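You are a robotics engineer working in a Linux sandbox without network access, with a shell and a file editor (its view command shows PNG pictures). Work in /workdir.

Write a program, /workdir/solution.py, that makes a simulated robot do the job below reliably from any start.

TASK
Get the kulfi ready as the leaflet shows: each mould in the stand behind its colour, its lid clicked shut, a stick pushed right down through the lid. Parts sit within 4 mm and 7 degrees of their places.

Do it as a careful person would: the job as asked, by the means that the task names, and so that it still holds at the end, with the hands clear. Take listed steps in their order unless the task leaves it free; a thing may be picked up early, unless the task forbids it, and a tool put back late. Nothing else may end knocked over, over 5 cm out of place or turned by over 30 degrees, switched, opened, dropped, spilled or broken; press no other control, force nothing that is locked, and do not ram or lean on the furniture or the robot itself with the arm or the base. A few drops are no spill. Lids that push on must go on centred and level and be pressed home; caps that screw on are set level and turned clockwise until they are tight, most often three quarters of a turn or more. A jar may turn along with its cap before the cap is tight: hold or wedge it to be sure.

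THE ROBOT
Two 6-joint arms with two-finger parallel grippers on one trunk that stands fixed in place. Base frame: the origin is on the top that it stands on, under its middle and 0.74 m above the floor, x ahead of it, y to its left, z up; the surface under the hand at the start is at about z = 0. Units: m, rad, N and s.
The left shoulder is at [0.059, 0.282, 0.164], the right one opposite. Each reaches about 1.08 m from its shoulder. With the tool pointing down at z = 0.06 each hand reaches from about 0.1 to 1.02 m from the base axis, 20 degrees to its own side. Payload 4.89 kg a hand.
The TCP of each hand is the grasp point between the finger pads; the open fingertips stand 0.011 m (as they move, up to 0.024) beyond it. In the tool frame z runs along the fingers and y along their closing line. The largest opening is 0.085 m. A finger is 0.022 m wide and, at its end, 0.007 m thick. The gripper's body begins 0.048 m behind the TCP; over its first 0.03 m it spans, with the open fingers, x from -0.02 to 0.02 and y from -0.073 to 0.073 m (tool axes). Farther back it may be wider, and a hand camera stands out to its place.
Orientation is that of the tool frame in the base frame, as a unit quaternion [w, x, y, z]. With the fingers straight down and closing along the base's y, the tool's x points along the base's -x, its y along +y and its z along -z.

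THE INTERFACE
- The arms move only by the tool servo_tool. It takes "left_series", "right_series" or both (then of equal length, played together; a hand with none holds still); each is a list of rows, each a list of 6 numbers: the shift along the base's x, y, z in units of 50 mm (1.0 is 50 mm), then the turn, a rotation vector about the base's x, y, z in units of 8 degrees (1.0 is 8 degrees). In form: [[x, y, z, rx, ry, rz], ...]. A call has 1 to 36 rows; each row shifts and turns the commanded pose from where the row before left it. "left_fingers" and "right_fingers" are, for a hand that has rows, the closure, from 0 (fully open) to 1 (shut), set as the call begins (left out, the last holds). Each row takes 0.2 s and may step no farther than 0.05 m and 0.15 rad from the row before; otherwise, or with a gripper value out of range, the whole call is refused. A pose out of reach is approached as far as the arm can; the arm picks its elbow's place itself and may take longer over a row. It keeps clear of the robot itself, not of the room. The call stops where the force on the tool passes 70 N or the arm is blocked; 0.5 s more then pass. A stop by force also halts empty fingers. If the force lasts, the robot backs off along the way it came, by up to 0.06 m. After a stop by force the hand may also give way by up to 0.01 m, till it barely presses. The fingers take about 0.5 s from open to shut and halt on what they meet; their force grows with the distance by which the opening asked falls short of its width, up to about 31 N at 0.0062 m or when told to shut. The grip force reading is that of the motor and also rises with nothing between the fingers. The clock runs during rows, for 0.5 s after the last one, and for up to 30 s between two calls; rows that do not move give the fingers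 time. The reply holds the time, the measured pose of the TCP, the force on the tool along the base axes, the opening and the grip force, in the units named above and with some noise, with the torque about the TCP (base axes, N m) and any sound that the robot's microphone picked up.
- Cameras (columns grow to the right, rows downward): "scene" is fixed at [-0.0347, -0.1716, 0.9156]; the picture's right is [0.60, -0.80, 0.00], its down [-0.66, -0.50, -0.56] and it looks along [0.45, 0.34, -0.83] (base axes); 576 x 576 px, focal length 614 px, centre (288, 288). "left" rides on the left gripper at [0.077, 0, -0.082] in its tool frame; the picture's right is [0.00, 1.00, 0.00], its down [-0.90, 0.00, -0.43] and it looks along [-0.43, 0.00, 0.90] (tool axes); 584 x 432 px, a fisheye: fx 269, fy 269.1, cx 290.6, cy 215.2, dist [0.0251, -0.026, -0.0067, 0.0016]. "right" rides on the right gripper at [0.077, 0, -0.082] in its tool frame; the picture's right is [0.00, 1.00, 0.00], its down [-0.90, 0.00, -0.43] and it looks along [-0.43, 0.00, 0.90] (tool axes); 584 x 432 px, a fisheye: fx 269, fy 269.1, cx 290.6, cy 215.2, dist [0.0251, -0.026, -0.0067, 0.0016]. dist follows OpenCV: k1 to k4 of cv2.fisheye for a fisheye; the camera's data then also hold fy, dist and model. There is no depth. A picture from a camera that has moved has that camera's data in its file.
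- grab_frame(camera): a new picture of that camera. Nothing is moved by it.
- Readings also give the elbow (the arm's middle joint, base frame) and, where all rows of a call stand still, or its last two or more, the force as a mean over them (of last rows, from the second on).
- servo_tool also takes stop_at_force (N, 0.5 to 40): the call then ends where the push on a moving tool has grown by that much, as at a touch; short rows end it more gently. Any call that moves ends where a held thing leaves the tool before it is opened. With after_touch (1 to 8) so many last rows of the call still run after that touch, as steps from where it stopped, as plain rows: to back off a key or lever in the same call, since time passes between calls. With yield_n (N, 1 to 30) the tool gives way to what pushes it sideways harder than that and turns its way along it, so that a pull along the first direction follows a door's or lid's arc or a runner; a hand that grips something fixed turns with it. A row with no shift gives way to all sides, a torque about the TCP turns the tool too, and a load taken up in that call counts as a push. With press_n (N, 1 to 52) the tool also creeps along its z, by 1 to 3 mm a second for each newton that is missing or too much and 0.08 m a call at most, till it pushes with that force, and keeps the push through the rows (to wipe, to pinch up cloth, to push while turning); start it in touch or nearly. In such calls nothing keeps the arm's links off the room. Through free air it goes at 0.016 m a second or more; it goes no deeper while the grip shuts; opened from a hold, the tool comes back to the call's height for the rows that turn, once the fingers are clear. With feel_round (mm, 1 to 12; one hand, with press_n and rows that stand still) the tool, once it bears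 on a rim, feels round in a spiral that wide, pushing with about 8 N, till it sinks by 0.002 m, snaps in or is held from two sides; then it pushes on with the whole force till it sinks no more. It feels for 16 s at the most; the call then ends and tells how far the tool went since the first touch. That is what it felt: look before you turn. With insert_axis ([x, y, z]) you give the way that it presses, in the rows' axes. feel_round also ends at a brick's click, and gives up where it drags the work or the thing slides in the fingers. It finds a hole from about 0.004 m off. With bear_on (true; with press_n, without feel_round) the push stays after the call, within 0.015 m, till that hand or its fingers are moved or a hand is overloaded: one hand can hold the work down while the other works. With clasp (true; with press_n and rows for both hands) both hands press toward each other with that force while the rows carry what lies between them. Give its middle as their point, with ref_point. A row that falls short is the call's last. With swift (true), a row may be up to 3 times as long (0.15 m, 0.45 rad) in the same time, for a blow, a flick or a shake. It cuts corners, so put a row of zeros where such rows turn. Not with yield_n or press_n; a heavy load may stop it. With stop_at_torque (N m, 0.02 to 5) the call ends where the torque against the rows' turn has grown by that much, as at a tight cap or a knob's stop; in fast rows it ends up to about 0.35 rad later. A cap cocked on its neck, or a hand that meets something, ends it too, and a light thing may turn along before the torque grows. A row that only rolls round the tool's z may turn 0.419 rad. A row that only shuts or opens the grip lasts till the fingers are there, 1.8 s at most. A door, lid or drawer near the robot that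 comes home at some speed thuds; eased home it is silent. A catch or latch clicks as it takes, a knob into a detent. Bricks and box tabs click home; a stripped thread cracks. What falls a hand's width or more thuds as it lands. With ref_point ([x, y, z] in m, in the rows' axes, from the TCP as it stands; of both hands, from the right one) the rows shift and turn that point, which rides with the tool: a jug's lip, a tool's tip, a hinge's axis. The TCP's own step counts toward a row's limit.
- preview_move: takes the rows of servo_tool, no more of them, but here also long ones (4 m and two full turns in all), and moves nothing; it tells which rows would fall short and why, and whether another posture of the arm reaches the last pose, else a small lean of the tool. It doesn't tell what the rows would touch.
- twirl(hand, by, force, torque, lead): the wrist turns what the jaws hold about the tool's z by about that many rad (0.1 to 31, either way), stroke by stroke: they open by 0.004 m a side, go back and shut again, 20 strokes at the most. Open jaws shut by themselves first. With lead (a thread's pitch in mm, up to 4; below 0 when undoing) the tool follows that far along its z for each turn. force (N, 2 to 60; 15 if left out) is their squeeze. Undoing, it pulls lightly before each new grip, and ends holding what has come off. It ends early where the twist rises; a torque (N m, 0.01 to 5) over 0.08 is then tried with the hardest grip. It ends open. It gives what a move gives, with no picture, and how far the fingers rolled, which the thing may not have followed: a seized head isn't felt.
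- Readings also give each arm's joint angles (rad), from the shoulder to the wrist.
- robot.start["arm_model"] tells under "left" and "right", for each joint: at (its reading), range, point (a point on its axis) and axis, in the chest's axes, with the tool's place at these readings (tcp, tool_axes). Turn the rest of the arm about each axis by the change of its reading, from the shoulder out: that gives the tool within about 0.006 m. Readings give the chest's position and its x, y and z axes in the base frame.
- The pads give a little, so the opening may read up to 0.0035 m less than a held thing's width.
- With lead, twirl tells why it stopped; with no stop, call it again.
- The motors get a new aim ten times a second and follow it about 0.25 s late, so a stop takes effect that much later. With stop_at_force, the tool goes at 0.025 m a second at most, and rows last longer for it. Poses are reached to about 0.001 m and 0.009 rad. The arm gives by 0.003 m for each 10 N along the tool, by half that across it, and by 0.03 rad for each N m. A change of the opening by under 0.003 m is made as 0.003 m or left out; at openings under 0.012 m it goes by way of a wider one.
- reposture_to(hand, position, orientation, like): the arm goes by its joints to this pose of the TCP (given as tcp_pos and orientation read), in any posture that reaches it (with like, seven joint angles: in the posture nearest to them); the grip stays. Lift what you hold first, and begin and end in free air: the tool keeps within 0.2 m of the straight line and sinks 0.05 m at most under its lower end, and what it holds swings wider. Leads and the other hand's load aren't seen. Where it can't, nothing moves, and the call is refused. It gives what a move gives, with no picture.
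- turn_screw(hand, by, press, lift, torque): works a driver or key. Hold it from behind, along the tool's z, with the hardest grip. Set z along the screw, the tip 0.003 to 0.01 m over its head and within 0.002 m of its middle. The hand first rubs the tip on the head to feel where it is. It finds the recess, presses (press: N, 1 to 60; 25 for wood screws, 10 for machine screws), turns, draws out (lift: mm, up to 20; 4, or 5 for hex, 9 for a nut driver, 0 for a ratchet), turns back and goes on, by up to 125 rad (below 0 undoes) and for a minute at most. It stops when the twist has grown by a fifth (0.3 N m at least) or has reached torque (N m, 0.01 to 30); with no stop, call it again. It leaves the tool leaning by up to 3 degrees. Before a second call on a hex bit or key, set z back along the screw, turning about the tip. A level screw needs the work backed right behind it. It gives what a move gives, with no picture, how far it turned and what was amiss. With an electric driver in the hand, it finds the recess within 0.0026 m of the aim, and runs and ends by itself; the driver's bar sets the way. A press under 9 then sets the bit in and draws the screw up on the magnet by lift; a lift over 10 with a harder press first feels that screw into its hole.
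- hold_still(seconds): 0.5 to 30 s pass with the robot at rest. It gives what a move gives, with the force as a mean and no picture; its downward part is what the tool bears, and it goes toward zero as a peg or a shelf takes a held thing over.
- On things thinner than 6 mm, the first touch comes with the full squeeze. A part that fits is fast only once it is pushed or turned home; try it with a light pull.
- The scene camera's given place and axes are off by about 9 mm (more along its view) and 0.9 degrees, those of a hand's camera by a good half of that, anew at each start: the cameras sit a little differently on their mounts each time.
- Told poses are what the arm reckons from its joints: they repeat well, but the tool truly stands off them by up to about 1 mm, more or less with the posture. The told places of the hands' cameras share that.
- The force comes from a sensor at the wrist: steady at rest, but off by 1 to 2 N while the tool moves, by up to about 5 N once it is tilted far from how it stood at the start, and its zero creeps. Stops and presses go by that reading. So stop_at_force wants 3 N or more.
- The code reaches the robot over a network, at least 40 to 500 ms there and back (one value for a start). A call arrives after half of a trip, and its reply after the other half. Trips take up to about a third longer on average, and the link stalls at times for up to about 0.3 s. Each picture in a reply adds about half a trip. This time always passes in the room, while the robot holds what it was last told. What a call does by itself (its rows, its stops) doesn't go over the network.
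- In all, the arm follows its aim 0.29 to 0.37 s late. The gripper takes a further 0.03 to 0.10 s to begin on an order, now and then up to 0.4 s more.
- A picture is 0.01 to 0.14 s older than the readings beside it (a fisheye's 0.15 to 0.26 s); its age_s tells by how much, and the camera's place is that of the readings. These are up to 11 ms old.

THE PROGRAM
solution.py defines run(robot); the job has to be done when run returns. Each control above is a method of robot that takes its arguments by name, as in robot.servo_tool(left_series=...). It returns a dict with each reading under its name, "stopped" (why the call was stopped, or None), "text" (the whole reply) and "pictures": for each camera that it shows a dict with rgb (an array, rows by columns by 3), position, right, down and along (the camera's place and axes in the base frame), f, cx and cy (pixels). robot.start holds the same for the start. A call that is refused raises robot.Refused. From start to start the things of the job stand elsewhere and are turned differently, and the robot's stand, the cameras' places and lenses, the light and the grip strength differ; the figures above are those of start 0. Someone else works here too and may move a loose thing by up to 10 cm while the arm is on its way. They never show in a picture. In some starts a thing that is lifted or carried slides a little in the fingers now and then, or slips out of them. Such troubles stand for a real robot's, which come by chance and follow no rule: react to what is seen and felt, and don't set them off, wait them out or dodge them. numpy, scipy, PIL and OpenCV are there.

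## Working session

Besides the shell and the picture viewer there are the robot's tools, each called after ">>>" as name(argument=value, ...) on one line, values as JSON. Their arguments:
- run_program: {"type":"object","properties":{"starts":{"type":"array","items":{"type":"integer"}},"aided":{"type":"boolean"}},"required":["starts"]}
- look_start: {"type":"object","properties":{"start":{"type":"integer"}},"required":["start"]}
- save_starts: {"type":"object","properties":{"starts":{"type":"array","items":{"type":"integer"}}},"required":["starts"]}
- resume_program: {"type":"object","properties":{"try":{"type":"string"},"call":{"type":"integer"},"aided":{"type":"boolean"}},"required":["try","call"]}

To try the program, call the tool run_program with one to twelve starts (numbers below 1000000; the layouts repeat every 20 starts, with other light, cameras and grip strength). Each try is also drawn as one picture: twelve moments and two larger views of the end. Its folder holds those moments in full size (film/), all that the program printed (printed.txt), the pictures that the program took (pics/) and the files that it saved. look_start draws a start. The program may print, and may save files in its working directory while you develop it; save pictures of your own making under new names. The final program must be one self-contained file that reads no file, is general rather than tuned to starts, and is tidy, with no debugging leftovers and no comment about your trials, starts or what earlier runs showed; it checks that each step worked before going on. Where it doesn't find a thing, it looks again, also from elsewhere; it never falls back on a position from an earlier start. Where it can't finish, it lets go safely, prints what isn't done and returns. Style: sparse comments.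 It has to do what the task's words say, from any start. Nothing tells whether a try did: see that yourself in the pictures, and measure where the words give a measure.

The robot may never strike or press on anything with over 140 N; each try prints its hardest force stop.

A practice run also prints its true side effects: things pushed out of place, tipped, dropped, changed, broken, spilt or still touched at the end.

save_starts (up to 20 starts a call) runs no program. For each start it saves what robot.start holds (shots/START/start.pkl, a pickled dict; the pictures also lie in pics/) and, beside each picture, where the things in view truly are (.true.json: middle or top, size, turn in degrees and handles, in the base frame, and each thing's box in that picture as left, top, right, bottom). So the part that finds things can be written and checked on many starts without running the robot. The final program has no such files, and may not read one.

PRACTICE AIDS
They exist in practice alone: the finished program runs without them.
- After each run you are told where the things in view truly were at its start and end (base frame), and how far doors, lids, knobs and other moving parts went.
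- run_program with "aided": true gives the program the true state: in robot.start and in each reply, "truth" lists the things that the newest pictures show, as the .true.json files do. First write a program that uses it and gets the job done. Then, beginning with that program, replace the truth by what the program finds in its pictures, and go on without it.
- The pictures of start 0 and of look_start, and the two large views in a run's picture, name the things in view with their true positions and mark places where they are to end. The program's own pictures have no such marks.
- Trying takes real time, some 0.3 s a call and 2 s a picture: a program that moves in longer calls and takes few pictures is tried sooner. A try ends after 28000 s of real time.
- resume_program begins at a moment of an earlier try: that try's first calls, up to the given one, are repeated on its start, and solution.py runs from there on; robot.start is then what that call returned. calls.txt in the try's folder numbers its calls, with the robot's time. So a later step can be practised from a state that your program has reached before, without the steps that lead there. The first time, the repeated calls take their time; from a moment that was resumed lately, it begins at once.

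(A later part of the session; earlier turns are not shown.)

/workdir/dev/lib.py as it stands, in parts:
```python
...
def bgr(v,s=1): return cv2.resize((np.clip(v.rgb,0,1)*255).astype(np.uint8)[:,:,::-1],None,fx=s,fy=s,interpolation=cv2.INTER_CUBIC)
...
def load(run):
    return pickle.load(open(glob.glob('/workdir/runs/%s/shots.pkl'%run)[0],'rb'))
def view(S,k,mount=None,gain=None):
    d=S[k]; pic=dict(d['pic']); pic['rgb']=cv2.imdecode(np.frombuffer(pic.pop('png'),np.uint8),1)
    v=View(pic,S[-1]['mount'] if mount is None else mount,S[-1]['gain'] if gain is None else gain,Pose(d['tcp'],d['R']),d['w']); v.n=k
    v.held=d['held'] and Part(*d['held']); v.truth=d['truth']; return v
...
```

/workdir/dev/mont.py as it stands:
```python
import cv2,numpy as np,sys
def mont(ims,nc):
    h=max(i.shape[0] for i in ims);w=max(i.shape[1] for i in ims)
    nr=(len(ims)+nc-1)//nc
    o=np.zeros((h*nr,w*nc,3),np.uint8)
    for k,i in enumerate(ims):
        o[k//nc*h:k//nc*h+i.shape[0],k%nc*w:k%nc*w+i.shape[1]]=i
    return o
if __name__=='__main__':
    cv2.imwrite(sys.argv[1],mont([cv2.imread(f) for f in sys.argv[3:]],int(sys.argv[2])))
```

```bash
cd /workdir && cat src/30_arm.py src/40_room.py src/50_job.py
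```

```text
# ---------------------------------------------------------------- the arm

def between(start, goals, step, angle):
    """Poses from the start through the goals, no farther apart than the step and the angle."""
    poses, last = [], start.coordinates()
    for goal in goals:
        change = goal.coordinates() - last
        turning = np.linalg.norm(change[3:6]) + abs(change[6])
        count = int(np.ceil(max(np.linalg.norm(change[:3]) / step, turning / angle, 1)))
        poses += [Pose.of(last + change * (k + 1) / count) for k in range(count)]
        last = last + change
    return poses


class Arm:
    """One arm: pose is where it was last told to be, measured is where it says that it is."""

    def __init__(self, robot, side):
        self.robot, self.side = robot, side
        self.read(robot.start)
        self.pose, self.gap = self.measured, OPEN
        self.snapped = False

    def read(self, reply):
        w, x, y, z = reply[f"{self.side}_orientation"]
        self.measured = Pose(np.array(reply[f"{self.side}_tcp_pos"], float), Rotation.from_quat([x, y, z, w]).as_matrix())
        self.width = reply[f"{self.side}_grip_width"]
        self.force = np.array(reply[f"{self.side}_contact_force"], float)

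    def rows(self, poses):
        rows = []
        for a, b in zip([self.pose, *poses], poses):
            turned = Rotation.from_matrix(b.rotation @ a.rotation.T).as_rotvec(degrees=True)
            rows.append(np.r_[(b.position - a.position) / 0.05, turned / 8].tolist())
        return rows

    def can_follow(self, goals):
        rows = self.rows(between(self.pose, goals, 0.09, 0.4))
        try:
            reply = self.robot.preview_move(**{f"{self.side}_series": rows})
        except self.robot.Refused:
            return False
        return f"{self.side} hand would fall short" not in reply

    def play(self, poses, **options):
        """Runs through the poses; returns why the arm stopped early, or None."""
        for first in range(0, len(poses), 36):
            batch = poses[first:first + 36]
            reply = self.robot.servo_tool(**{f"{self.side}_series": self.rows(batch),
                                             f"{self.side}_fingers": 1 - self.gap / OPEN}, **options)
            self.read(reply)
            self.snapped |= "snap" in str(reply.get("heard"))
            self.pose = self.measured if reply["stopped"] else batch[-1]
            if reply["stopped"]:
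                return reply["stopped"]
        return None

    def move(self, goals, step=0.04):
        """Moves through free air, with a short rest at each goal."""
        poses, start = [], self.pose
        for goal in goals:
            poses += between(start, [goal], step, 0.13) + [goal]
            start = goal
        stopped = self.play(poses + [start])
        if stopped:
            raise Setback(stopped)
        miss = self.measured.position - self.pose.position
        slant = Rotation.from_matrix(self.measured.rotation @ self.pose.rotation.T).magnitude()
        self.pose = self.pose.moved(miss / 3) if np.linalg.norm(miss) < 0.0015 and slant < 0.012 else self.measured
        if np.linalg.norm(miss) > 0.008:
            raise Setback("the arm fell short")

    def feel(self, goal, force, step=0.005):
        """Moves slowly to the goal; returns whether it met that force on the way."""
        start = self.pose
        stopped = self.play(between(start, [goal], step, 0.03) + [goal], stop_at_force=force)
        if stopped and "as much as was asked" not in stopped:
            raise Setback(stopped)
        if stopped:
            line = unit(goal.position - start.position)
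            self.pose = goal.moved(line * (line @ (self.measured.position - goal.position)))
        return bool(stopped)

    def push(self, force):
        """Leans on what the tool touches with about that force, by the arm's own give; returns how low it got."""
        goal = self.pose.at_height(self.measured.position[2] - force / STIFFNESS)
        self.play(between(self.pose, [goal], 0.003, 0.1) + [goal])
        lowest = self.measured.position[2]
        self.play([goal.at_height(lowest)])
        return lowest

    def feel_round(self, radius, force):
        """Presses down and searches sideways until the held thing sinks in."""
        self.play([self.pose] * 3, press_n=force, feel_round=radius * 1000, insert_axis=[0, 0, -1])
        self.pose = self.measured

    def fingers(self, gap):
        self.gap = gap
        self.play([self.pose] * 2)


# ---------------------------------------------------------------- what stands where, and ways past it

Grasp = namedtuple("Grasp", "closing lean gap")


def hand_balls(gap):
    """Middles, in the tool frame, and radii of balls that cover the hand, its camera and the wrist."""
    points = np.array([p for low, high in finger_blocks(gap) for p in
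                       product(*(np.linspace(a, b, int((b - a) / 0.014) + 2) for a, b in zip(low, high)))])
    balls = np.array([[*CAMERA, 0.024], [0.045, 0, -0.1, 0.025], [0, 0, -0.11, 0.044], [0, 0, -0.155, 0.046],
                      [0, 0, -0.2, 0.055], [0, 0, -WRIST_LENGTH, 0.075]])
    return np.r_[points, points * [1, -1, 1], balls[:, :3]], np.r_[np.zeros(2 * len(points)), balls[:, 3]]


def grasp_pose(part, grasp):
    """The hand's pose round a part, drawn back so far that the shut fingertips stay off the floor."""
    closing = unit(grasp.closing - part.axis * (grasp.closing @ part.axis))
    along = turn(closing * grasp.lean) @ -part.axis
    rotation = np.array([np.cross(closing, along), closing, along]).T
    position = part.top - part.axis * GRIP_DEPTH.get(part.kind, 0.004)
    width = 2 * part.shape.top_radius
    lowest = position[2] + along[2] * fingertip(width) - 0.011 * abs(rotation[2, 0]) - grasp.gap / 2 * abs(closing[2])
    short = part.floor + FLOOR_MARGIN.get(part.kind, 0.002) - lowest
    return Pose(position - along * max(short, 0) / max(-along[2], 0.2), rotation)


def hover_over(pose, height, share):
    """A pose above the given one, set off so that the camera comes nearer to looking straight down on it."""
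    return pose.moved(UP * height - share * at_height(pose.rotation @ CAMERA, 0.0))


def awkwardness(pose):
    lean, twist = np.linalg.norm(pose.coordinates()[3:6]), pose.coordinates()[6]
    return 1.5 * lean + 0.3 * abs(twist)


def cheapest(options, clearance, possible):
    """Of (cost, option) pairs, the possible one with the least cost, counting a want of clearance as cost."""
    best, lowest = None, np.inf
    for cost, option in sorted(options, key=lambda pair: pair[0]):
        if cost >= lowest:
            break
        room = clearance(option)
        cost += 200 * max(0.008 - room, 0)
        if room > 0.001 and cost < lowest and possible(option):
            best, lowest = option, cost
    return best


class Room:
    def __init__(self):
        self.stand, self.holder, self.loose = None, None, []
        self.stage = dict.fromkeys(SLOTS, 0)
        self.leaflet_foot = np.inf

    def placed(self, slot):
        """The parts that are done in that place of the stand, from below."""
        parts = [Part(slot[0], self.stand.place(slot, SEATED_RIM_Z), shape=ABOVE_PLATE),
                 Part("lid", self.stand.place(slot, SHUT_LID_Z)), Part("stick", self.stand.place(slot, SUNK_STICK_Z))]
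        return parts[:self.stage[slot]]

    def in_stand(self, besides=None):
        return [part for slot in SLOTS if slot != besides and self.stand for part in self.placed(slot)]

    def clearance(self, poses, gap, held=None, ignore=None, slot=None):
        """The least distance of the hand, and of what it holds, from everything known."""
        points, radii = hand_balls(gap)
        if held:
            points = np.r_[points, held.surface()]
            radii = np.pad(radii, (0, len(points) - len(radii)))
        points = np.concatenate([pose.position + points @ pose.rotation.T for pose in poses])
        radii = np.tile(radii, len(poses))
        leaflet = np.maximum(0.87 * (self.leaflet_foot + LEAFLET_SLOPE * points[:, 2] - points[:, 0]),
                             points[:, 2] - LEAFLET_TOP)
        least = min((leaflet - radii).min(), (points[:, 2] - radii).min() + 0.008, 0.03)
        low = points[:, 2] - radii < 0.17
        if low.any():
            points, radii = points[low], radii[low]
            for thing in (self.stand, self.holder, *self.in_stand(slot), *self.loose):
                if thing and thing is not ignore:
                    least = min(least, (thing.distance(points) - radii).min())
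        return least


# ---------------------------------------------------------------- the job

OVERVIEWS = [(0.29, 0.13, 0.36), (0.33, 0.33, 0.36), (0.33, -0.08, 0.36)]
CALIBRATION_TOUR = [(0.02, 0, 0.27, 0), (0, -0.02, 0.16, -90), (0, 0.02, 0.16, 80), (0, 0, 0.11, 0),
                    (0.1, 0.05, 0.2, 25), (0.1, -0.05, 0.2, -25)]
STEPS = ("mould", "lid", "stick")
SURE = {"lid": 0.55, "stick": 0.3}


def OFFSET():
    return 0.0


class Job:
    def __init__(self, robot):
        self.robot, self.arm, self.room = robot, Arm(robot, "left"), Room()
        self.mount, self.gain = np.zeros(6), np.ones(3)
        self.held = None

    # moving and looking

    def look(self):
        picture = self.robot.grab_frame(camera="left")["pictures"]["left"]
        return View(picture, self.mount, self.gain, self.arm.measured, self.arm.width)

    def way(self, goal, height, bulge):
        start, end = self.arm.pose.at_height(height), goal.at_height(height)
        if not bulge:
            return [start, end]
        middle = Pose.of((start.coordinates() + end.coordinates()) / 2)
        return [start, middle.moved(bulge * unit(at_height(middle.position - ARM_BASE, 0.0))), end]

    def reachable(self, *goals):
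        height = max(self.arm.pose.position[2], goals[0].position[2], 0.26)
        return self.arm.can_follow([*self.way(goals[0], height, 0.06), *goals])

    def travel(self, goal, gap=None, ignore=None, slot=None, margin=0.012):
        """Up, across and down to the goal, as low as is safe."""
        self.arm.gap = self.arm.gap if gap is None else gap
        lowest = max(self.arm.pose.position[2], goal.position[2])
        for lift, bulge in product((0, 0.015, 0.03, 0.05, 0.075, 0.1, 0.14, 0.2), (0, 0.06, 0.12)):
            way = self.way(goal, lowest + lift, bulge)
            across = between(way[0], way, 0.015, 0.15)
            room = self.room.clearance(across, max(self.arm.gap, self.arm.width), self.held, ignore, slot)
            if room > margin and self.arm.can_follow([*way, goal]):
                stops = [pose for pose, last in zip([*way, goal], [self.arm.pose, *way])
                         if np.abs(pose.coordinates() - last.coordinates()).max() > 1e-4]
                return self.arm.move(stops)
        raise Setback("no clear way")

    def look_from(self, pose):
        self.travel(pose)
        return self.look()

    # finding things

    def prepare(self):
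        other = Arm(self.robot, "right")
        other.move([other.pose.at_height(0.42), pointing_down((0.40, -0.27, 0.62))])
        self.arm.move([self.arm.pose.at_height(0.38)])
        for place in OVERVIEWS:
            view = self.look_from(pointing_down(place))
            self.gain = white_balance(view.picture["rgb"])
            view.develop(self.gain)
            lids = find_lids(view, LID_Z)
            if len(lids) >= 4:
                views = self.calibrate(at_height(np.median([lid.top for lid in lids], 0), 0.0))
                if views:
                    break
        else:
            raise Setback("the lids can't be seen")
        view.aim(self.mount)
        self.room.stand = fit_stand(view, find_stand(view))
        lids = find_lids(views[0], LID_Z)
        sticks = find_standing_sticks([views[0], *views[-2:]], np.mean([lid.top for lid in lids], 0))
        sticks = [s for s in sticks if all(apart(s.top, lid.top) > 0.04 for lid in lids)]
        self.room.loose = lids + sticks + strongest(find_standing_moulds(view), 0.03, 6)
        if sticks:
            self.room.leaflet_foot = max(stick.top[0] for stick in sticks) + 0.04

    def calibrate(self, centre):
        views = [self.look_from(pointing_down(centre + place[:3], place[3])) for place in CALIBRATION_TOUR]
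        lids = find_lids(views[0], LID_Z)
        if len(lids) < 3:
            return None
        self.mount, support = calibrate(views, lids)
        return views if min(support) >= 2 else None

    def survey(self, kind):
        view = self.look_from(pointing_down(OVERVIEWS[0]))
        room = self.room
        if kind in COLOURS:
            found = [m for m in find_standing_moulds(view) if room.stand.distance(m.foot) > 0.01]
            room.loose = [p for p in room.loose if p.kind not in COLOURS] + found
        elif kind == "lid":
            room.loose = [p for p in room.loose if p.kind != kind] + find_lids(view, LID_Z)

    # picking

    def plan_grasp(self, part):
        width = 2 * part.shape.top_radius
        options = []
        for spin, lean, play in product(range(0, 360, 15), range(-45, 46, 15) if part.kind in COLOURS else (0,), (0.02, 0.011)):
            grasp = Grasp(heading(np.radians(spin)), np.radians(lean), width + play)
            options.append((awkwardness(grasp_pose(part, grasp)) + 0.6 * (play < 0.02), grasp))
        grasp = cheapest(options, lambda g: self.room.clearance([grasp_pose(part, g)], g.gap, ignore=part),
                         lambda g: self.reachable(hover_over(grasp_pose(part, g), 0.05, 0.45),
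                                                  grasp_pose(part, g).moved(UP * 0.05), grasp_pose(part, g)))
        if grasp is None:
            raise Setback(f"no way to take the {part.kind}")
        return grasp

    def refit(self, views, part, moves):
        others = [p for p in self.room.loose if p is not part]
        if part.kind == "stick":
            seen = fit_stick(views, part, moves)
        else:
            seen = fit(views, part, moves, colour=0.0 if part.kind == "lid" else 0.3)
        if seen.score < SURE.get(part.kind, 0.4):
            self.room.loose = others
            raise Setback(f"the {part.kind} isn't where it was")
        self.room.loose = others + [seen]
        return seen

    def pick(self, part):
        grasp = self.plan_grasp(part)
        pose = grasp_pose(part, grasp)
        clear = part.surface()[:, 2].max() + 0.04 - pose.position[2]
        self.travel(hover_over(pose, clear, 0.45), grasp.gap)
        above = self.look()
        part = self.refit([above], part, level(0.003))
        pose = grasp_pose(part, grasp)
        self.travel(pose.moved(UP * (clear - 0.008)), margin=0.003)
        if self.arm.feel(pose, 5):
            raise Setback("something is in the fingers' way")
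        part = self.refit([above, self.look()], part, np.eye(3) * 0.001)
        pose = grasp_pose(part, grasp)
        if np.linalg.norm(pose.position - self.arm.measured.position) > 0.0012:
            self.arm.feel(pose, 5)
        self.arm.fingers(0.0)
        if abs(self.arm.width - 2 * part.shape.top_radius) > 0.003:
            raise Setback(f"the fingers didn't shut on the {part.kind}")
        self.room.loose.remove(part)
        self.held = part.relative(self.arm.measured)
        self.held.top[1] = 0.0
        if part.kind == "stick":
            self.arm.move([self.arm.pose.moved(UP * 0.04)], 0.012)

    # placing

    def holding(self, top, rotation):
        """The hand's pose that puts the top of the held part there, upright, with the least turn from that rotation."""
        rotation = turn(swing(rotation @ self.held.axis, UP)) @ rotation
        return Pose(top - rotation @ self.held.top, rotation)

    def plan_placing(self, top, slot, height, share=0.0):
        upright = self.holding(top, DOWN).rotation
        poses = [self.holding(top, turn(UP * np.radians(yaw)) @ upright) for yaw in range(0, 360, 15)]
        gap = self.arm.width + 0.014
        pose = cheapest([(awkwardness(p), p) for p in poses],
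                        lambda p: min(self.room.clearance([p], gap, slot=slot),
                                      self.room.clearance([hover_over(p, height, share)], gap, self.held) - 0.008),
                        lambda p: self.reachable(hover_over(p, height, share), p.moved(UP * height), p))
        if pose is None:
            raise Setback(f"no way to put the {self.held.kind} in")
        return pose

    def check_hold(self, view):
        """Sees how the part now sits in the fingers."""
        x, y, z = view.pose.rotation.T
        part = self.held.carried(view.pose)
        seen = fit([view], part, [x * 0.002, z * 0.003], [y * 0.08], 0.0 if part.kind == "lid" else 0.3)
        if np.abs(view.project(seen.surface()) - view.project(part.surface())).mean() < 1.5:
            return part
        self.held = seen.relative(view.pose)
        return seen

    def release(self, height):
        self.arm.fingers(self.arm.width + 0.014)
        self.held = None
        self.arm.move([self.arm.pose.moved(UP * height)], 0.02)

    def seat_mould(self, slot):
        room = self.room
        pose = self.plan_placing(room.stand.place(slot, SEATED_RIM_Z), slot, 0.06, 0.0)
        view = self.look_from(pose.moved(UP * 0.06))
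        mould = self.check_hold(view)
        filled = [s for s in SLOTS if room.stage[s]]
        stand = fit_stand(view.without([mould, *room.in_stand()]), room.stand, filled)
        if stand.score < 0.35:
            raise Setback("the stand isn't where it was")
        room.stand = stand
        pose = self.holding(stand.place(slot, SEATED_RIM_Z), pose.rotation)
        self.travel(pose.moved(UP * 0.046), margin=0.003)
        self.arm.feel(pose.moved(-UP * 0.006), 5)
        if self.held.carried(self.arm.measured).top[2] > SEATED_RIM_Z + 0.008:
            raise Setback("the mould doesn't go into the stand")
        self.release(0.045)
        view = self.look_from(hover_over(pose, 0.055, 0.45))
        seen = fit([view], Part(slot[0], stand.place(slot, SEATED_RIM_Z), shape=ABOVE_PLATE), level(0.002))
        if seen.score < 0.35 or apart(seen.top, stand.place(slot, 0)) > 0.004:
            raise Setback("the mould doesn't stand in its place")

    def press(self, top, slot):
        """Brings the shut fingertips down on what has its top there; returns the height at which they touch."""
        poses = [pointing_down(top + UP * fingertip(0.0), yaw) for yaw in range(0, 360, 15)]
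        pose = cheapest([(awkwardness(p), p) for p in poses], lambda p: self.room.clearance([p], 0.0, slot=slot),
                        lambda p: self.reachable(p.moved(UP * 0.02), p))
        if pose is None:
            raise Setback("no way to press")
        self.arm.fingers(0.0)
        self.travel(pose.moved(UP * 0.012), slot=slot, margin=0.003)
        if not self.arm.feel(pose.moved(-UP * 0.02), 5):
            raise Setback("there is nothing to press")
        return self.arm.measured.position[2] - fingertip(0.0)

    def shut_lid(self, slot):
        room = self.room
        pose = self.plan_placing(room.stand.place(slot, SHUT_LID_Z), slot, 0.035, 0.7)
        view = self.look_from(hover_over(pose, 0.035, 0.7))
        lid = self.check_hold(view)
        view = view.without([lid])
        mould = fit([view], room.placed(slot)[0], level(0.002))
        if mould.score < 0.35:
            raise Setback("the mould isn't where it was")
        top = at_height(rim_middle(view, mould.top), SHUT_LID_Z)
        pose = self.holding(top + OFFSET(), pose.rotation)
        self.travel(pose.moved(UP * 0.015), margin=0.001)
        self.arm.snapped = False
        if self.arm.feel(pose.moved(UP * 0.005), 3, 0.0012):
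            self.arm.feel_round(0.004, 12)
        else:
            self.arm.feel(pose.moved(-UP * 0.006), 6)
        if self.held.carried(self.arm.measured).top[2] > SHUT_LID_Z + 0.006:
            raise Setback("the lid doesn't go over the rim")
        if not self.arm.snapped:
            self.arm.push(26)
        self.release(0.03)
        if not self.arm.snapped:
            self.press(top, slot)
            for force in (32, 44, 56):
                self.arm.push(force)
                if self.arm.snapped:
                    break
            else:
                raise Setback("the lid doesn't click")
            self.arm.move([self.arm.pose.moved(UP * 0.02)])

    def sink_stick(self, slot):
        room = self.room
        reach = SUNK_STICK_Z - STICK.length
        height = SHUT_LID_Z + 0.025 - reach
        pose = self.plan_placing(room.stand.place(slot, SUNK_STICK_Z), slot, height, 0.0)
        view = self.look_from(pose.moved(UP * height))
        stick = self.held.carried(view.pose)
        lid = fit([view.without([stick])], room.placed(slot)[1], level(0.002), colour=0.0)
        hole = lid_hole(view, lid.top)
        if lid.score < 0.4 or hole is None:
            raise Setback("the lid isn't where it was")
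        ray = stick_end(view, stick)
        pose = self.holding(at_height(hole, SUNK_STICK_Z), pose.rotation)
        self.travel(pose.moved(UP * (SHUT_LID_Z + 0.008 - reach)), margin=0.002)
        self.arm.feel(pose.moved(UP * (SHUT_LID_Z - 0.008 - reach)), 4)
        view = self.look()
        ray = stick_end(view, self.held.carried(view.pose))
        self.arm.feel(pose.moved(UP * 0.004), 25)
        self.release(0.05)
        self.press(at_height(hole, SUNK_STICK_Z), slot)
        if abs(self.arm.push(25) - fingertip(0.0) - SUNK_STICK_Z) > 0.003:
            raise Setback("the stick isn't right down")
        self.arm.move([self.arm.pose.moved(UP * 0.02)])

    def recover(self):
        if self.held and self.arm.width < 0.002:
            self.held = None
        if not self.held:
            self.arm.fingers(min(self.arm.width + 0.014, OPEN))
        self.arm.play(between(self.arm.pose, [self.arm.pose.moved(UP * 0.06)], 0.015, 0.1))

    def work(self):
        self.prepare()
        room = self.room
        for stage, slot in product(range(3), SLOTS):
            if room.stage[slot] > stage:
                continue
            kind = STEPS[stage] if stage else slot[0]
            for attempt in range(3):
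                try:
                    if not self.held:
                        if attempt:
                            self.survey(kind)
                        parts = [p for p in room.loose if p.kind == kind]
                        if not parts:
                            raise Setback(f"no {kind} is left")
                        self.pick(min(parts, key=lambda p: apart(p.top, room.stand.middle)))
                    (self.seat_mould, self.shut_lid, self.sink_stick)[stage](slot)
                    room.stage[slot] += 1
                    break
                except Setback as why:
                    print(STEPS[stage], slot, why)
                    self.recover()
            else:
                return


def run(robot):
    job = Job(robot)
    job.work()
    job.look_from(pointing_down(OVERVIEWS[0]))
```

```bash
cd /workdir && cat src/90_dev.py dev/lib.py dev/sv.py dev/lg.sh; ls runs/007_start0 runs/007_start0/film; cat dev/resume.txt dev/extra.py 2>/dev/null
```

```text
# DEV LOGGING
import pickle as _pk, time as _t, functools as _ft, traceback as _tb
_LOG = open('log.txt', 'w', buffering=1); _shots = []; _state = {'truth': None, 'n': 0}
def _f(v):
    if isinstance(v, Part): return '%s[%s tilt%.1f s%.2f]' % (v.kind, _f(v.top), v.tilt if v.axis[2] > -0.5 else 180 - v.tilt, v.score)
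    if isinstance(v, Stand): return 'Stand[%.1f %.1f %.1f s%.2f]' % (v.pose[0]*1e3, v.pose[1]*1e3, np.degrees(v.pose[2]), v.score)
    if isinstance(v, Pose): c = v.coordinates(); return 'P[%s lean%.0f,%.0f tw%.0f]' % (_f(v.position), *np.degrees(c[3:5]), np.degrees(c[6]))
    if isinstance(v, View): return 'V%d' % getattr(v, 'n', -1)
    if isinstance(v, Grasp): return 'G[%s %.0f %.3f]' % (np.round(v.closing, 2), np.degrees(v.lean), v.gap)
    if isinstance(v, np.ndarray): return '(' + ' '.join('%.1f' % (x * 1e3) for x in v.ravel()[:9]) + ')'
    if isinstance(v, (list, tuple)): return '[' + ', '.join(_f(x) for x in v) + ']'
    if isinstance(v, float): return '%.4g' % v
    return str(v)
def _log(*a): print(*a, file=_LOG)
_depth = [0]
def _trace(owner, name, args=True, enter=False):
    fn = owner[name] if isinstance(owner, dict) else getattr(owner, name)
    @_ft.wraps(fn)
    def w(*a, **k):
        shown = a if isinstance(owner, dict) else a[1:]
        if enter: _log('>>', name, _f(shown), 'call', _state['n'])
        quiet = _depth[0] > 0
        if not enter: _depth[0] += 1
        t0 = _t.process_time()
        try: r = fn(*a, **k)
        except Setback as e:
            if enter: _log('!!', name, e)
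            raise
        finally:
            if not enter: _depth[0] -= 1
        dt = _t.process_time() - t0
        if not quiet and (not enter or r is not None): _log('   ', name, _f(shown[:args]) if args else '', '->', _f(r), '%.1fs' % dt if dt > 0.7 else '')
        return r
    if isinstance(owner, dict): owner[name] = w
    else: setattr(owner, name, w)
for _n in [n for n in ('fit', 'fit_stand', 'fit_stick', 'lid_hole', 'stick_end', 'find_stand', 'find_lids', 'find_standing_moulds', 'find_standing_sticks', 'find_lying', 'find_loose', 'calibrate', 'rim_middle') if n in globals()]: _trace(globals(), _n, 2)
for _n in [n for n in vars(Job) if not n.startswith('_') and n not in ('look', 'way', 'reachable', 'travel', 'look_from', 'holding', 'work', 'refit')]: _trace(Job, _n, 0, True)
class _Spy:
    def __init__(s, r): s._r = r; s.start = r.start; s.Refused = r.Refused
    def __getattr__(s, n):
        def call(**k):
            d = getattr(s._r, n)(**k); _state['n'] += 1
            if n == 'servo_tool' and 'left_series' in k:
                _log('      #%d t%.0f rows%d %s -> %s w%.1f g%.0f F%s %s %s' % (_state['n'], d['clock'], len(k['left_series']), {a: b for a, b in k.items() if not a.startswith('left_')} or '', _f(np.array(d['left_tcp_pos'])), d['left_grip_width'] * 1e3, d['left_grip_force'], d['left_contact_force'], (d['stopped'] or '')[:70], d.get('heard') or ''))
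            if n == 'grab_frame': _state['truth'] = d.get('truth')
            return d
        return call
_look0 = Job.look
def _look(self):
    v = _look0(self); v.n = len(_shots)
    pic = dict(v.picture); pic['png'] = cv2.imencode('.png', pic.pop('rgb'))[1].tobytes()
    _shots.append(dict(pic=pic, tcp=v.pose.position, R=v.pose.rotation, w=v.gap, mount=self.mount, gain=self.gain, truth=_state['truth'], call=_state['n'],
                       held=self.held and (self.held.kind, self.held.top, self.held.axis), stand=self.room.stand and self.room.stand.pose, stage=dict(self.room.stage)))
    near = sorted(_state['truth'] or [], key=lambda t: np.linalg.norm(np.array(t['centre']) - v.pose.position))[:2]
    _log('    LOOK V%d' % v.n, _f(v.pose), 'held', _f(self.held), ' | '.join('%s %s t%s z%s' % (t['name'], t['centre'], t.get('tilt'), t.get('foot_top_z')) for t in near))
    return v
Job.look = _look
import os as _os
_states = {}
def _plain(o):
    if isinstance(o, Part): return ('Part', o.kind, o.top, o.axis, o.score)
    if isinstance(o, Stand): return ('Stand', o.pose, o.colours, o.score)
    if isinstance(o, Box): return ('Box', *o.pose, o.half, o.height)
    if isinstance(o, list): return [_plain(x) for x in o]
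    if isinstance(o, dict): return {k: _plain(x) for k, x in o.items()}
    return o
def _rich(o):
    if isinstance(o, tuple) and o and isinstance(o[0], str) and o[0] in ('Part', 'Stand', 'Box'): return globals()[o[0]](*o[1:])
    if isinstance(o, list): return [_rich(x) for x in o]
    if isinstance(o, dict): return {k: _rich(x) for k, x in o.items()}
    return o
def _keep(name):
    fn = getattr(Job, name)
    def w(self, *a, **k):
        _states[_state['n']] = dict(mount=self.mount, gain=self.gain, held=_plain(self.held), gap=self.arm.gap, room=_plain(vars(self.room)))
        return fn(self, *a, **k)
    setattr(Job, name, w)
for _n in ('pick', 'recover', 'seat_mould', 'shut_lid', 'sink_stick', 'survey'): _keep(_n)
_prepare0 = Job.prepare
def _prepare(self):
    if self.robot.start['clock'] < 1: return _prepare0(self)
    run, call = open('/workdir/dev/resume.txt').read().split()
    st = _pk.load(open('/workdir/runs/%s/states.pkl' % run, 'rb'))[int(call)]
    self.mount, self.gain, self.held, self.arm.gap = st['mount'], st['gain'], _rich(st['held']), st['gap']
    vars(self.room).update(_rich(st['room']))
Job.prepare = _prepare
if _os.path.exists('/workdir/dev/extra.py'): exec(open('/workdir/dev/extra.py').read())
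_run0 = run
def run(robot):
    try: _run0(_Spy(robot))
    except BaseException: _log(_tb.format_exc()); raise
    finally: _pk.dump(_states, open('states.pkl', 'wb')); _pk.dump(_shots, open('shots.pkl', 'wb')); _log('cpu', _t.process_time())
import glob,sys,pickle,time
sys.path.insert(0,'/workdir/dev')
from mont import mont
for f in sorted(glob.glob('/workdir/src/[1-8]*.py')): exec(compile(open(f).read(),f,'exec'))
np.set_printoptions(precision=2,suppress=True,linewidth=200)
def mkview(d,mount=np.zeros(6),gain=np.ones(3),gap=None):
    return View(d['pictures']['left'],mount,gain,Pose(d['tcp'],d['R']),gap if gap is not None else d.get('w',0.085))
def bgr(v,s=1): return cv2.resize((np.clip(v.rgb,0,1)*255).astype(np.uint8)[:,:,::-1],None,fx=s,fy=s,interpolation=cv2.INTER_CUBIC)
def dots(im,uv,s=1,c=(0,255,255),r=1):
    for p in uv.reshape(-1,2): cv2.circle(im,tuple(int(round(((x+0.5)*s-0.5)*8)) for x in p),r*8,c,-1,cv2.LINE_AA,3)
def draw(im,v,part,s=1,c=(0,255,255)):
    uv,n,o,i=outline(v,part.shape,part.top[None],part.axis[None]); dots(im,uv[(o+i)>0],s,c)
def load(run):
    return pickle.load(open(glob.glob('/workdir/runs/%s/shots.pkl'%run)[0],'rb'))
def view(S,k,mount=None,gain=None):
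    d=S[k]; pic=dict(d['pic']); pic['rgb']=cv2.imdecode(np.frombuffer(pic.pop('png'),np.uint8),1)
    v=View(pic,S[-1]['mount'] if mount is None else mount,S[-1]['gain'] if gain is None else gain,Pose(d['tcp'],d['R']),d['w']); v.n=k
    v.held=d['held'] and Part(*d['held']); v.truth=d['truth']; return v
def tile(v,im=None,s=2,box=(170,410,130,390)):
    im=bgr(v,s) if im is None else im
    im=im[int(box[2]*s):int(box[3]*s),int(box[0]*s):int(box[1]*s)].copy(); cv2.putText(im,'V%d'%v.n,(5,20),0,0.7,(0,255,255),2); return im
from lib import *
# sv.py run cols mode ids...
S=load(sys.argv[1]); full=sys.argv[3]=='f'
cv2.imwrite('dev/m1.png',mont([tile(view(S,int(k)),s=1,box=(0,584,0,432)) if full else tile(view(S,int(k)),s=1.6) for k in sys.argv[4:]],int(sys.argv[2])))
#!/bin/sh
# lg.sh run from-pattern count [width]
awk -v pat="$2" '$0~pat{p=1} p' /workdir/runs/$1/log.txt | grep -v ">> plan_\|plan_placing  ->\|>> check_hold\|check_hold  ->\|>> release" | sed 's/stopped in row \([0-9]*\) (left hand): the force on the tool changed.*as muc/TOUCH\1/; s/stopped in row \([0-9]*\) (left hand): the force on the tool changed by as much/TOUCH\1/; s/tilt0.0 //g; s/stop_at_force/F/; s/^ *//' | cut -c1-${4:-200} | head -$3
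runs/007_start0:
calls.txt
film
film.png
log.txt
pics
printed.txt
shots.pkl
solution.py
states.pkl

runs/007_start0/film:
00_0s.png
01_30s.png
02_56s.png
03_73s.png
04_95s.png
05_122s.png
06_158s.png
07_200s.png
08_249s.png
09_294s.png
10_366s.png
11_442s.png
```

View /workdir/start0/pics/000_scene.png

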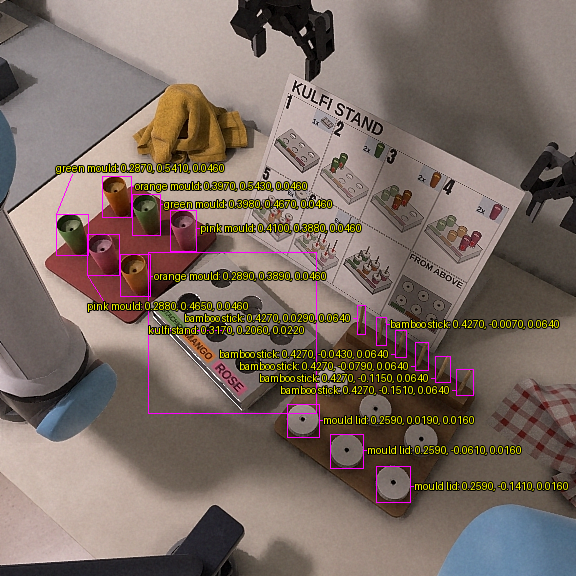

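```bash
cd /workdir && dev/lg.sh 007_start0 'pick.*stick' 90 220
```

```text
>> pick [stick[(426.9 28.6 119.0) s0.64]] call 298
plan_grasp  -> G[[0.87 0.5  0.  ] 0 0.025] 
#303 t353 rows15  -> (445.0 -1.8 158.9) w24.8 g0 F[-0.3, -0.1, 0.6]  
LOOK V51 P[(445.0 -1.8 158.9) lean-0,0 tw-60] held None bamboo stick [0.427, -0.007, 0.064] t0 z[0.009, 0.119] | bamboo stick [0.427, 0.029, 0.064] t0 z[0.009, 0.119]
fit_stick [[V51], stick[(426.9 28.6 119.0) s0.64]] -> stick[(432.4 22.4 119.0) s0.68] 
#306 t355 rows5  -> (432.6 22.1 150.8) w24.8 g0 F[0.2, -0.4, 0.1]  
#307 t358 rows10 {'F': 5} -> (432.4 21.9 106.4) w24.8 g0 F[-0.1, -0.5, 0.6]  
LOOK V52 P[(432.4 21.9 106.4) lean-0,0 tw-60] held None bamboo stick [0.427, 0.029, 0.064] t0 z[0.009, 0.119] | bamboo stick [0.427, -0.007, 0.064] t0 z[0.009, 0.119]
fit_stick [[V51, V52], stick[(432.4 22.4 119.0) s0.68]] -> stick[(431.7 21.4 121.3) s0.69] 
#309 t359 rows2 {'F': 5} -> (431.5 21.3 109.3) w24.8 g0 F[-0.2, -0.1, 0.4]  
#310 t360 rows2  -> (431.6 21.3 109.3) w5.3 g29 F[0.3, 0.0, 0.3]  
#311 t362 rows6  -> (431.5 20.9 149.2) w5.3 g29 F[-0.6, -0.4, 0.3]  
>> sink_stick [[green, 0]] call 311
#314 t366 rows14  -> (374.5 272.6 207.3) w5.3 g29 F[0.2, -0.7, 0.4]  
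LOOK V53 P[(374.5 272.6 207.3) lean0,0 tw-0] held stick[(0.0 0.0 -12.0) tilt0.1 s0.69] bamboo stick [0.365, 0.272, 0.162] t0 z[0.107, 0.217] | mould lid [0.305, 0.286, 0.079] t0 z[0.072, 0.085]
fit [[V53], lid[(374.6 273.1 85.0) s0.00]] -> lid[(374.6 273.1 85.0) s0.66] 
lid_hole [V53, (374.6 273.1 85.0)] -> (377.0 272.3 85.0) 
stick_end [V53, stick[(374.5 272.6 219.3) tilt0.1 s0.69]] -> (353.6 -15.6 -935.3) 
#317 t368 rows5  -> (377.8 272.2 190.7) w5.3 g28 F[0.0, -0.2, 0.4]  
#318 t369 rows5 {'F': 4} -> (377.4 272.8 185.1) w5.3 g29 F[0.2, -0.1, 1.3] TOUCH4h 
LOOK V54 P[(377.4 272.8 185.1) lean-0,0 tw-0] held stick[(0.0 0.0 -12.0) tilt0.1 s0.69] bamboo stick [0.368, 0.273, 0.14] t1 z[0.085, 0.195] | mould lid [0.305, 0.286, 0.079] t0 z[0.072, 0.085]
stick_end [V54, stick[(377.4 272.8 197.1) tilt0.1 s0.69]] -> (356.0 -18.4 -934.3) 
#320 t372 rows13 {'F': 25} -> (378.6 272.9 146.8) w5.3 g28 F[0.3, -0.6, 1.9] TOUCH12 
#321 t374 rows2  -> (377.6 272.1 147.1) w18.9 g0 F[0.2, -0.4, 1.5]  
#322 t376 rows5  -> (376.9 272.8 197.0) w18.9 g0 F[-0.3, -0.1, 0.3]  thud
>> press [(377.0 272.3 138.0), [green, 0]] call 322
#324 t377 rows2  -> (376.9 272.8 196.9) w0.0 g25 F[-0.4, -0.2, 0.6]  
#326 t379 rows5  -> (377.4 272.5 174.3) w0.0 g25 F[0.1, -0.4, 1.1]  
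#327 t381 rows8 {'F': 5} -> (377.2 272.6 142.1) w0.0 g25 F[-0.5, 0.0, 0.2]  
!! press there is nothing to press
!! sink_stick there is nothing to press
>> recover [] call 327
#328 t382 rows2  -> (377.2 272.5 142.1) w13.9 g0 F[-0.6, 0.0, 0.5]  
#329 t384 rows4  -> (377.0 272.5 202.0) w13.9 g0 F[-0.5, -0.4, 0.1]  
>> survey [stick] call 329
#331 t387 rows12  -> (289.9 129.9 360.0) w13.9 g0 F[0.0, -0.3, 0.0]  
LOOK V55 P[(289.9 129.9 360.0) lean-0,-0 tw-0] held None mould lid [0.277, 0.137, 0.079] t0 z[0.072, 0.085] | mould lid [0.289, 0.212, 0.079] t0 z[0.072, 0.085]
>> pick [stick[(427.9 -6.6 119.0) s0.50]] call 332
plan_grasp  -> G[[-0.87  0.5   0.  ] 0 0.025] 
#338 t392 rows18  -> (445.5 24.0 158.8) w24.8 g0 F[0.2, 0.0, 1.1]  
LOOK V56 P[(445.5 24.0 158.8) lean-0,-0 tw60] held None bamboo stick [0.427, -0.007, 0.064] t0 z[0.009, 0.119] | bamboo stick [0.427, -0.043, 0.064] t0 z[0.009, 0.119]
fit_stick [[V56], stick[(427.9 -6.6 119.0) s0.50]] -> stick[(440.1 -1.7 119.0) s0.35] 
#341 t394 rows5  -> (440.2 -1.7 151.0) w24.8 g0 F[0.1, -0.3, 0.7]  
#342 t396 rows10 {'F': 5} -> (440.2 -2.0 106.9) w24.8 g0 F[-0.2, -0.1, 1.0]  
LOOK V57 P[(440.2 -2.0 106.9) lean-0,-0 tw60] held None bamboo stick [0.427, -0.007, 0.064] t0 z[0.009, 0.119] | bamboo stick [0.427, -0.043, 0.064] t0 z[0.009, 0.119]
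fit_stick [[V56, V57], stick[(440.1 -1.7 119.0) s0.35]] -> stick[(434.3 -5.5 118.1) s0.27] 
!! pick the stick isn't where it was
>> recover [] call 343
#344 t398 rows2  -> (440.1 -2.0 106.9) w38.8 g0 F[-0.3, -0.3, 0.9]  
#345 t399 rows4  -> (439.8 -1.3 166.7) w38.8 g0 F[0.1, -0.1, 0.1]  
>> survey [stick] call 345
#347 t404 rows17  -> (289.1 129.8 360.1) w38.8 g0 F[0.0, -0.6, 0.4]  
LOOK V58 P[(289.1 129.8 360.1) lean-0,0 tw-0] held None mould lid [0.277, 0.137, 0.079] t0 z[0.072, 0.085] | mould lid [0.289, 0.212, 0.079] t0 z[0.072, 0.085]
>> pick [stick[(425.3 -42.6 119.0) s0.53]] call 348
plan_grasp  -> G[[0.87 0.5  0.  ] 0 0.025] 
#354 t409 rows18  -> (442.5 -72.6 158.9) w24.8 g0 F[-0.2, 0.2, 1.0]  
LOOK V59 P[(442.5 -72.6 158.9) lean-0,-0 tw-60] held None bamboo stick [0.427, -0.079, 0.064] t0 z[0.009, 0.119] | bamboo stick [0.427, -0.043, 0.064] t0 z[0.009, 0.119]
fit_stick [[V59], stick[(425.3 -42.6 119.0) s0.53]] -> stick[(431.2 -48.5 119.0) s0.74] 
#357 t410 rows5  -> (431.1 -48.4 150.7) w24.8 g0 F[-0.4, 0.5, 0.5]  
#358 t413 rows10 {'F': 5} -> (431.1 -48.7 106.9) w24.8 g0 F[-0.3, -0.2, 0.8]  
LOOK V60 P[(431.1 -48.7 106.9) lean-0,-0 tw-60] held None bamboo stick [0.427, -0.043, 0.064] t0 z[0.009, 0.119] | bamboo stick [0.427, -0.079, 0.064] t0 z[0.009, 0.119]
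fit_stick [[V59, V60], stick[(431.2 -48.5 119.0) s0.74]] -> stick[(430.9 -48.5 116.9) s0.57] 
#360 t414 rows2 {'F': 5} -> (431.1 -48.7 104.7) w24.8 g0 F[-0.3, -0.9, 0.4]  
#361 t416 rows2  -> (431.1 -48.7 104.8) w5.3 g29 F[-0.2, -0.7, 0.7]  
#362 t418 rows6  -> (430.9 -48.4 144.8) w5.3 g29 F[-0.1, -0.1, 0.2]  
>> sink_stick [[green, 0]] call 362
#365 t421 rows14  -> (374.6 272.5 207.2) w5.3 g28 F[-0.3, -0.6, 0.3]  
LOOK V61 P[(374.6 272.5 207.2) lean-0,-0 tw-0] held stick[(0.2 0.0 -12.1) tilt0.3 s0.57] bamboo stick [0.368, 0.272, 0.167] t0 z[0.112, 0.222] | mould lid [0.305, 0.286, 0.079] t0 z[0.072, 0.085]
fit [[V61], lid[(374.6 273.1 85.0) s0.00]] -> lid[(374.5 273.3 85.0) s0.67] 
lid_hole [V61, (374.5 273.3 85.0)] -> (375.3 272.9 85.0) 
stick_end [V61, stick[(374.3 272.5 219.3) tilt0.1 s0.57]] -> (380.0 -18.1 -924.8) 
#368 t423 rows5  -> (375.7 272.9 190.7) w5.3 g29 F[-0.8, -0.4, 1.2]  
#369 t425 rows5 {'F': 4} -> (375.9 272.8 180.7) w5.3 g28 F[-0.2, -1.0, 2.0] TOUCH5h 
LOOK V62 P[(375.9 272.8 180.7) lean-0,-0 tw-0] held stick[(0.2 0.0 -12.1) tilt0.3 s0.57] bamboo stick [0.369, 0.273, 0.14] t0 z[0.085, 0.195] | mould lid [0.305, 0.286, 0.079] t0 z[0.072, 0.085]
stick_end [V62, stick[(375.6 272.8 192.8) tilt0.1 s0.57]] -> (382.4 -20.7 -923.8) 
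#371 t428 rows12 {'F': 25} -> (376.7 273.0 146.9) w5.3 g29 F[-0.2, -0.2, 2.2] TOUCH11 
#372 t429 rows2  -> (376.6 273.0 147.2) w18.9 g0 F[-0.3, -0.2, 1.4]  
#373 t431 rows5  -> (375.7 272.5 196.9) w18.9 g0 F[-0.2, -0.5, 0.4]  
>> press [(375.3 272.9 138.0), [green, 0]] call 373
#375 t432 rows2  -> (375.7 272.5 196.9) w0.0 g25 F[-0.2, -0.5, 0.4]  
#377 t434 rows5  -> (375.1 273.3 174.4) w0.0 g25 F[-0.2, -0.8, 0.7]  
#378 t436 rows8 {'F': 5} -> (375.8 272.8 141.7) w0.0 g24 F[0.0, -0.5, 0.5]  
!! press there is nothing to press
!! sink_stick there is nothing to press
>> recover [] call 378
#379 t438 rows2  -> (375.8 272.8 141.7) w13.9 g0 F[0.0, -0.4, 0.8]  
#380 t439 rows4  -> (375.4 272.7 201.9) w13.9 g0 F[-0.4, -0.6, 0.2]  
#382 t442 rows12  -> (289.9 129.7 359.9) w13.9 g0 F[0.2, -0.1, 0.1]  
LOOK V63 P[(289.9 129.7 359.9) lean-0,-0 tw-0] held None mould lid [0.277, 0.137, 0.079] t0 z[0.072, 0.085] | mould lid [0.289, 0.212, 0.079] t0 z[0.072, 0.085]
cpu 13.911178946
```

```bash
cd /workdir && python3 dev/sv.py 007_start0 4 c 51 52 53 54 59 60 61 62; cat > dev/t13.py <<'E'
from lib import *
S=load('007_start0')
for k in (51,52,53,54): 
    v=view(S,k); print(k,[t for t in v.truth if 'stick' in t['name']][:1])
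E
python3 dev/t13.py
```

```text
51 [{'name': 'bamboo stick', 'centre': [0.427, 0.029, 0.064], 'size': [0.005, 0.005, 0.11], 'yaw': -90.0, 'tilt': 0, 'foot_top_z': [0.009, 0.119]}]
52 [{'name': 'bamboo stick', 'centre': [0.427, 0.029, 0.064], 'size': [0.005, 0.005, 0.11], 'yaw': -90.0, 'tilt': 0, 'foot_top_z': [0.009, 0.119]}]
53 [{'name': 'bamboo stick', 'centre': [0.365, 0.272, 0.162], 'size': [0.005, 0.005, 0.11], 'yaw': -30.0, 'tilt': 0, 'foot_top_z': [0.107, 0.217]}]
54 [{'name': 'bamboo stick', 'centre': [0.368, 0.273, 0.14], 'size': [0.005, 0.005, 0.11], 'yaw': -30.0, 'tilt': 1, 'foot_top_z': [0.085, 0.195]}]
```

View /workdir/dev/m1.png

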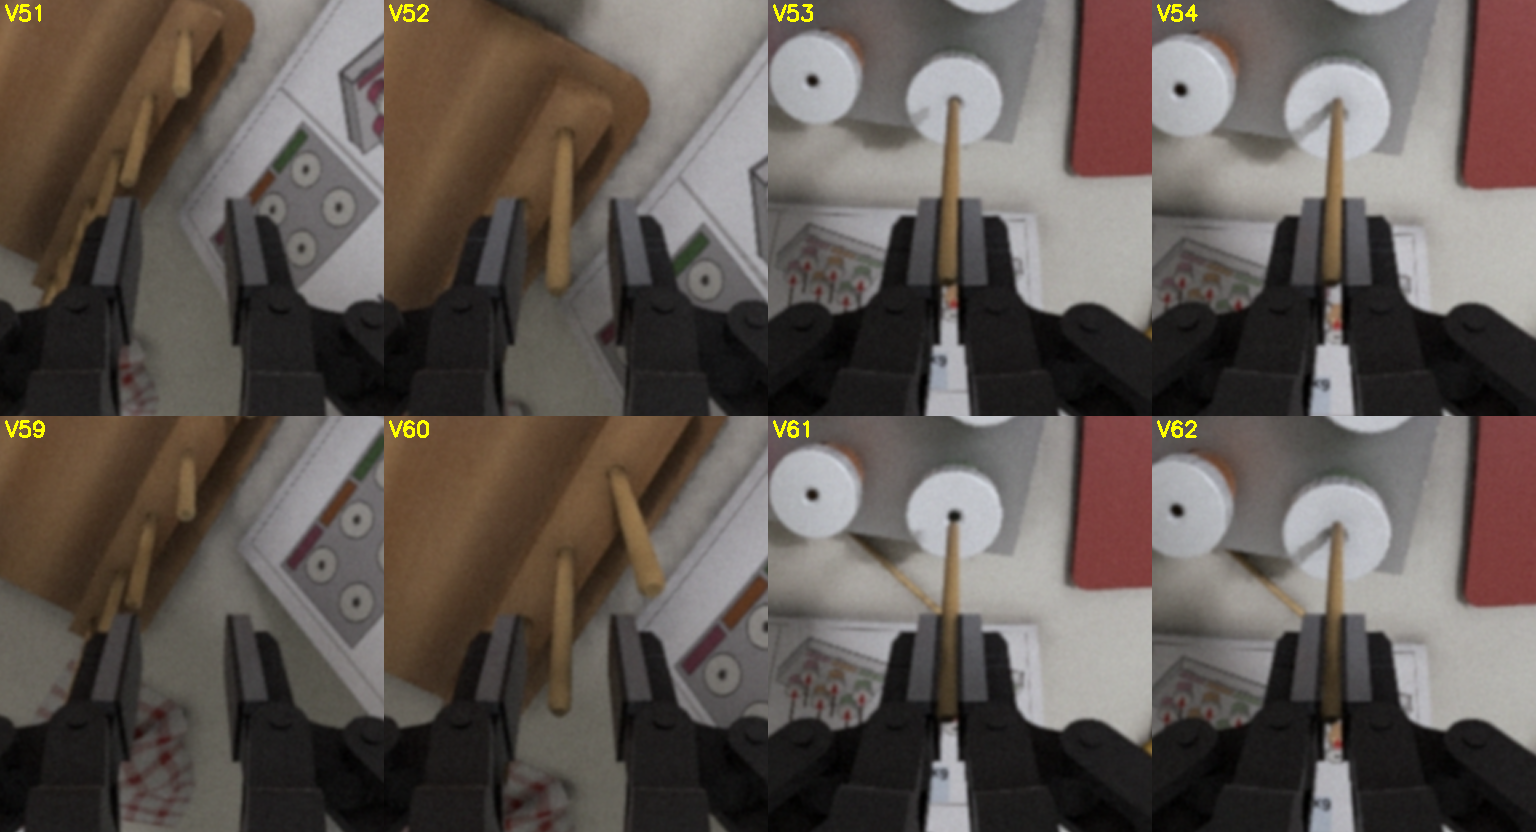

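```bash
cd /workdir && cat > dev/t13.py <<'E'
from lib import *
ims=[]
for run in ('007_start0','007_start2','007_start5'):
    S=load(run)
    for k,d in enumerate(S):
        held=d['held'] and d['held'][0]=='stick'
        if held or (abs(d['w']-0.025)<0.002 and d['tcp'][2]<0.115):
            v=view(S,k); im=bgr(v,4)[4*170:4*340,4*275:4*320].copy(); cv2.putText(im,'%s:%d'%(run[-1],k),(5,20),0,0.7,(0,255,255),2); ims.append(im)
print(len(ims)); cv2.imwrite('dev/m1.png',mont(ims[:20],10))
E
python3 dev/t13.py
```

```text
38
```

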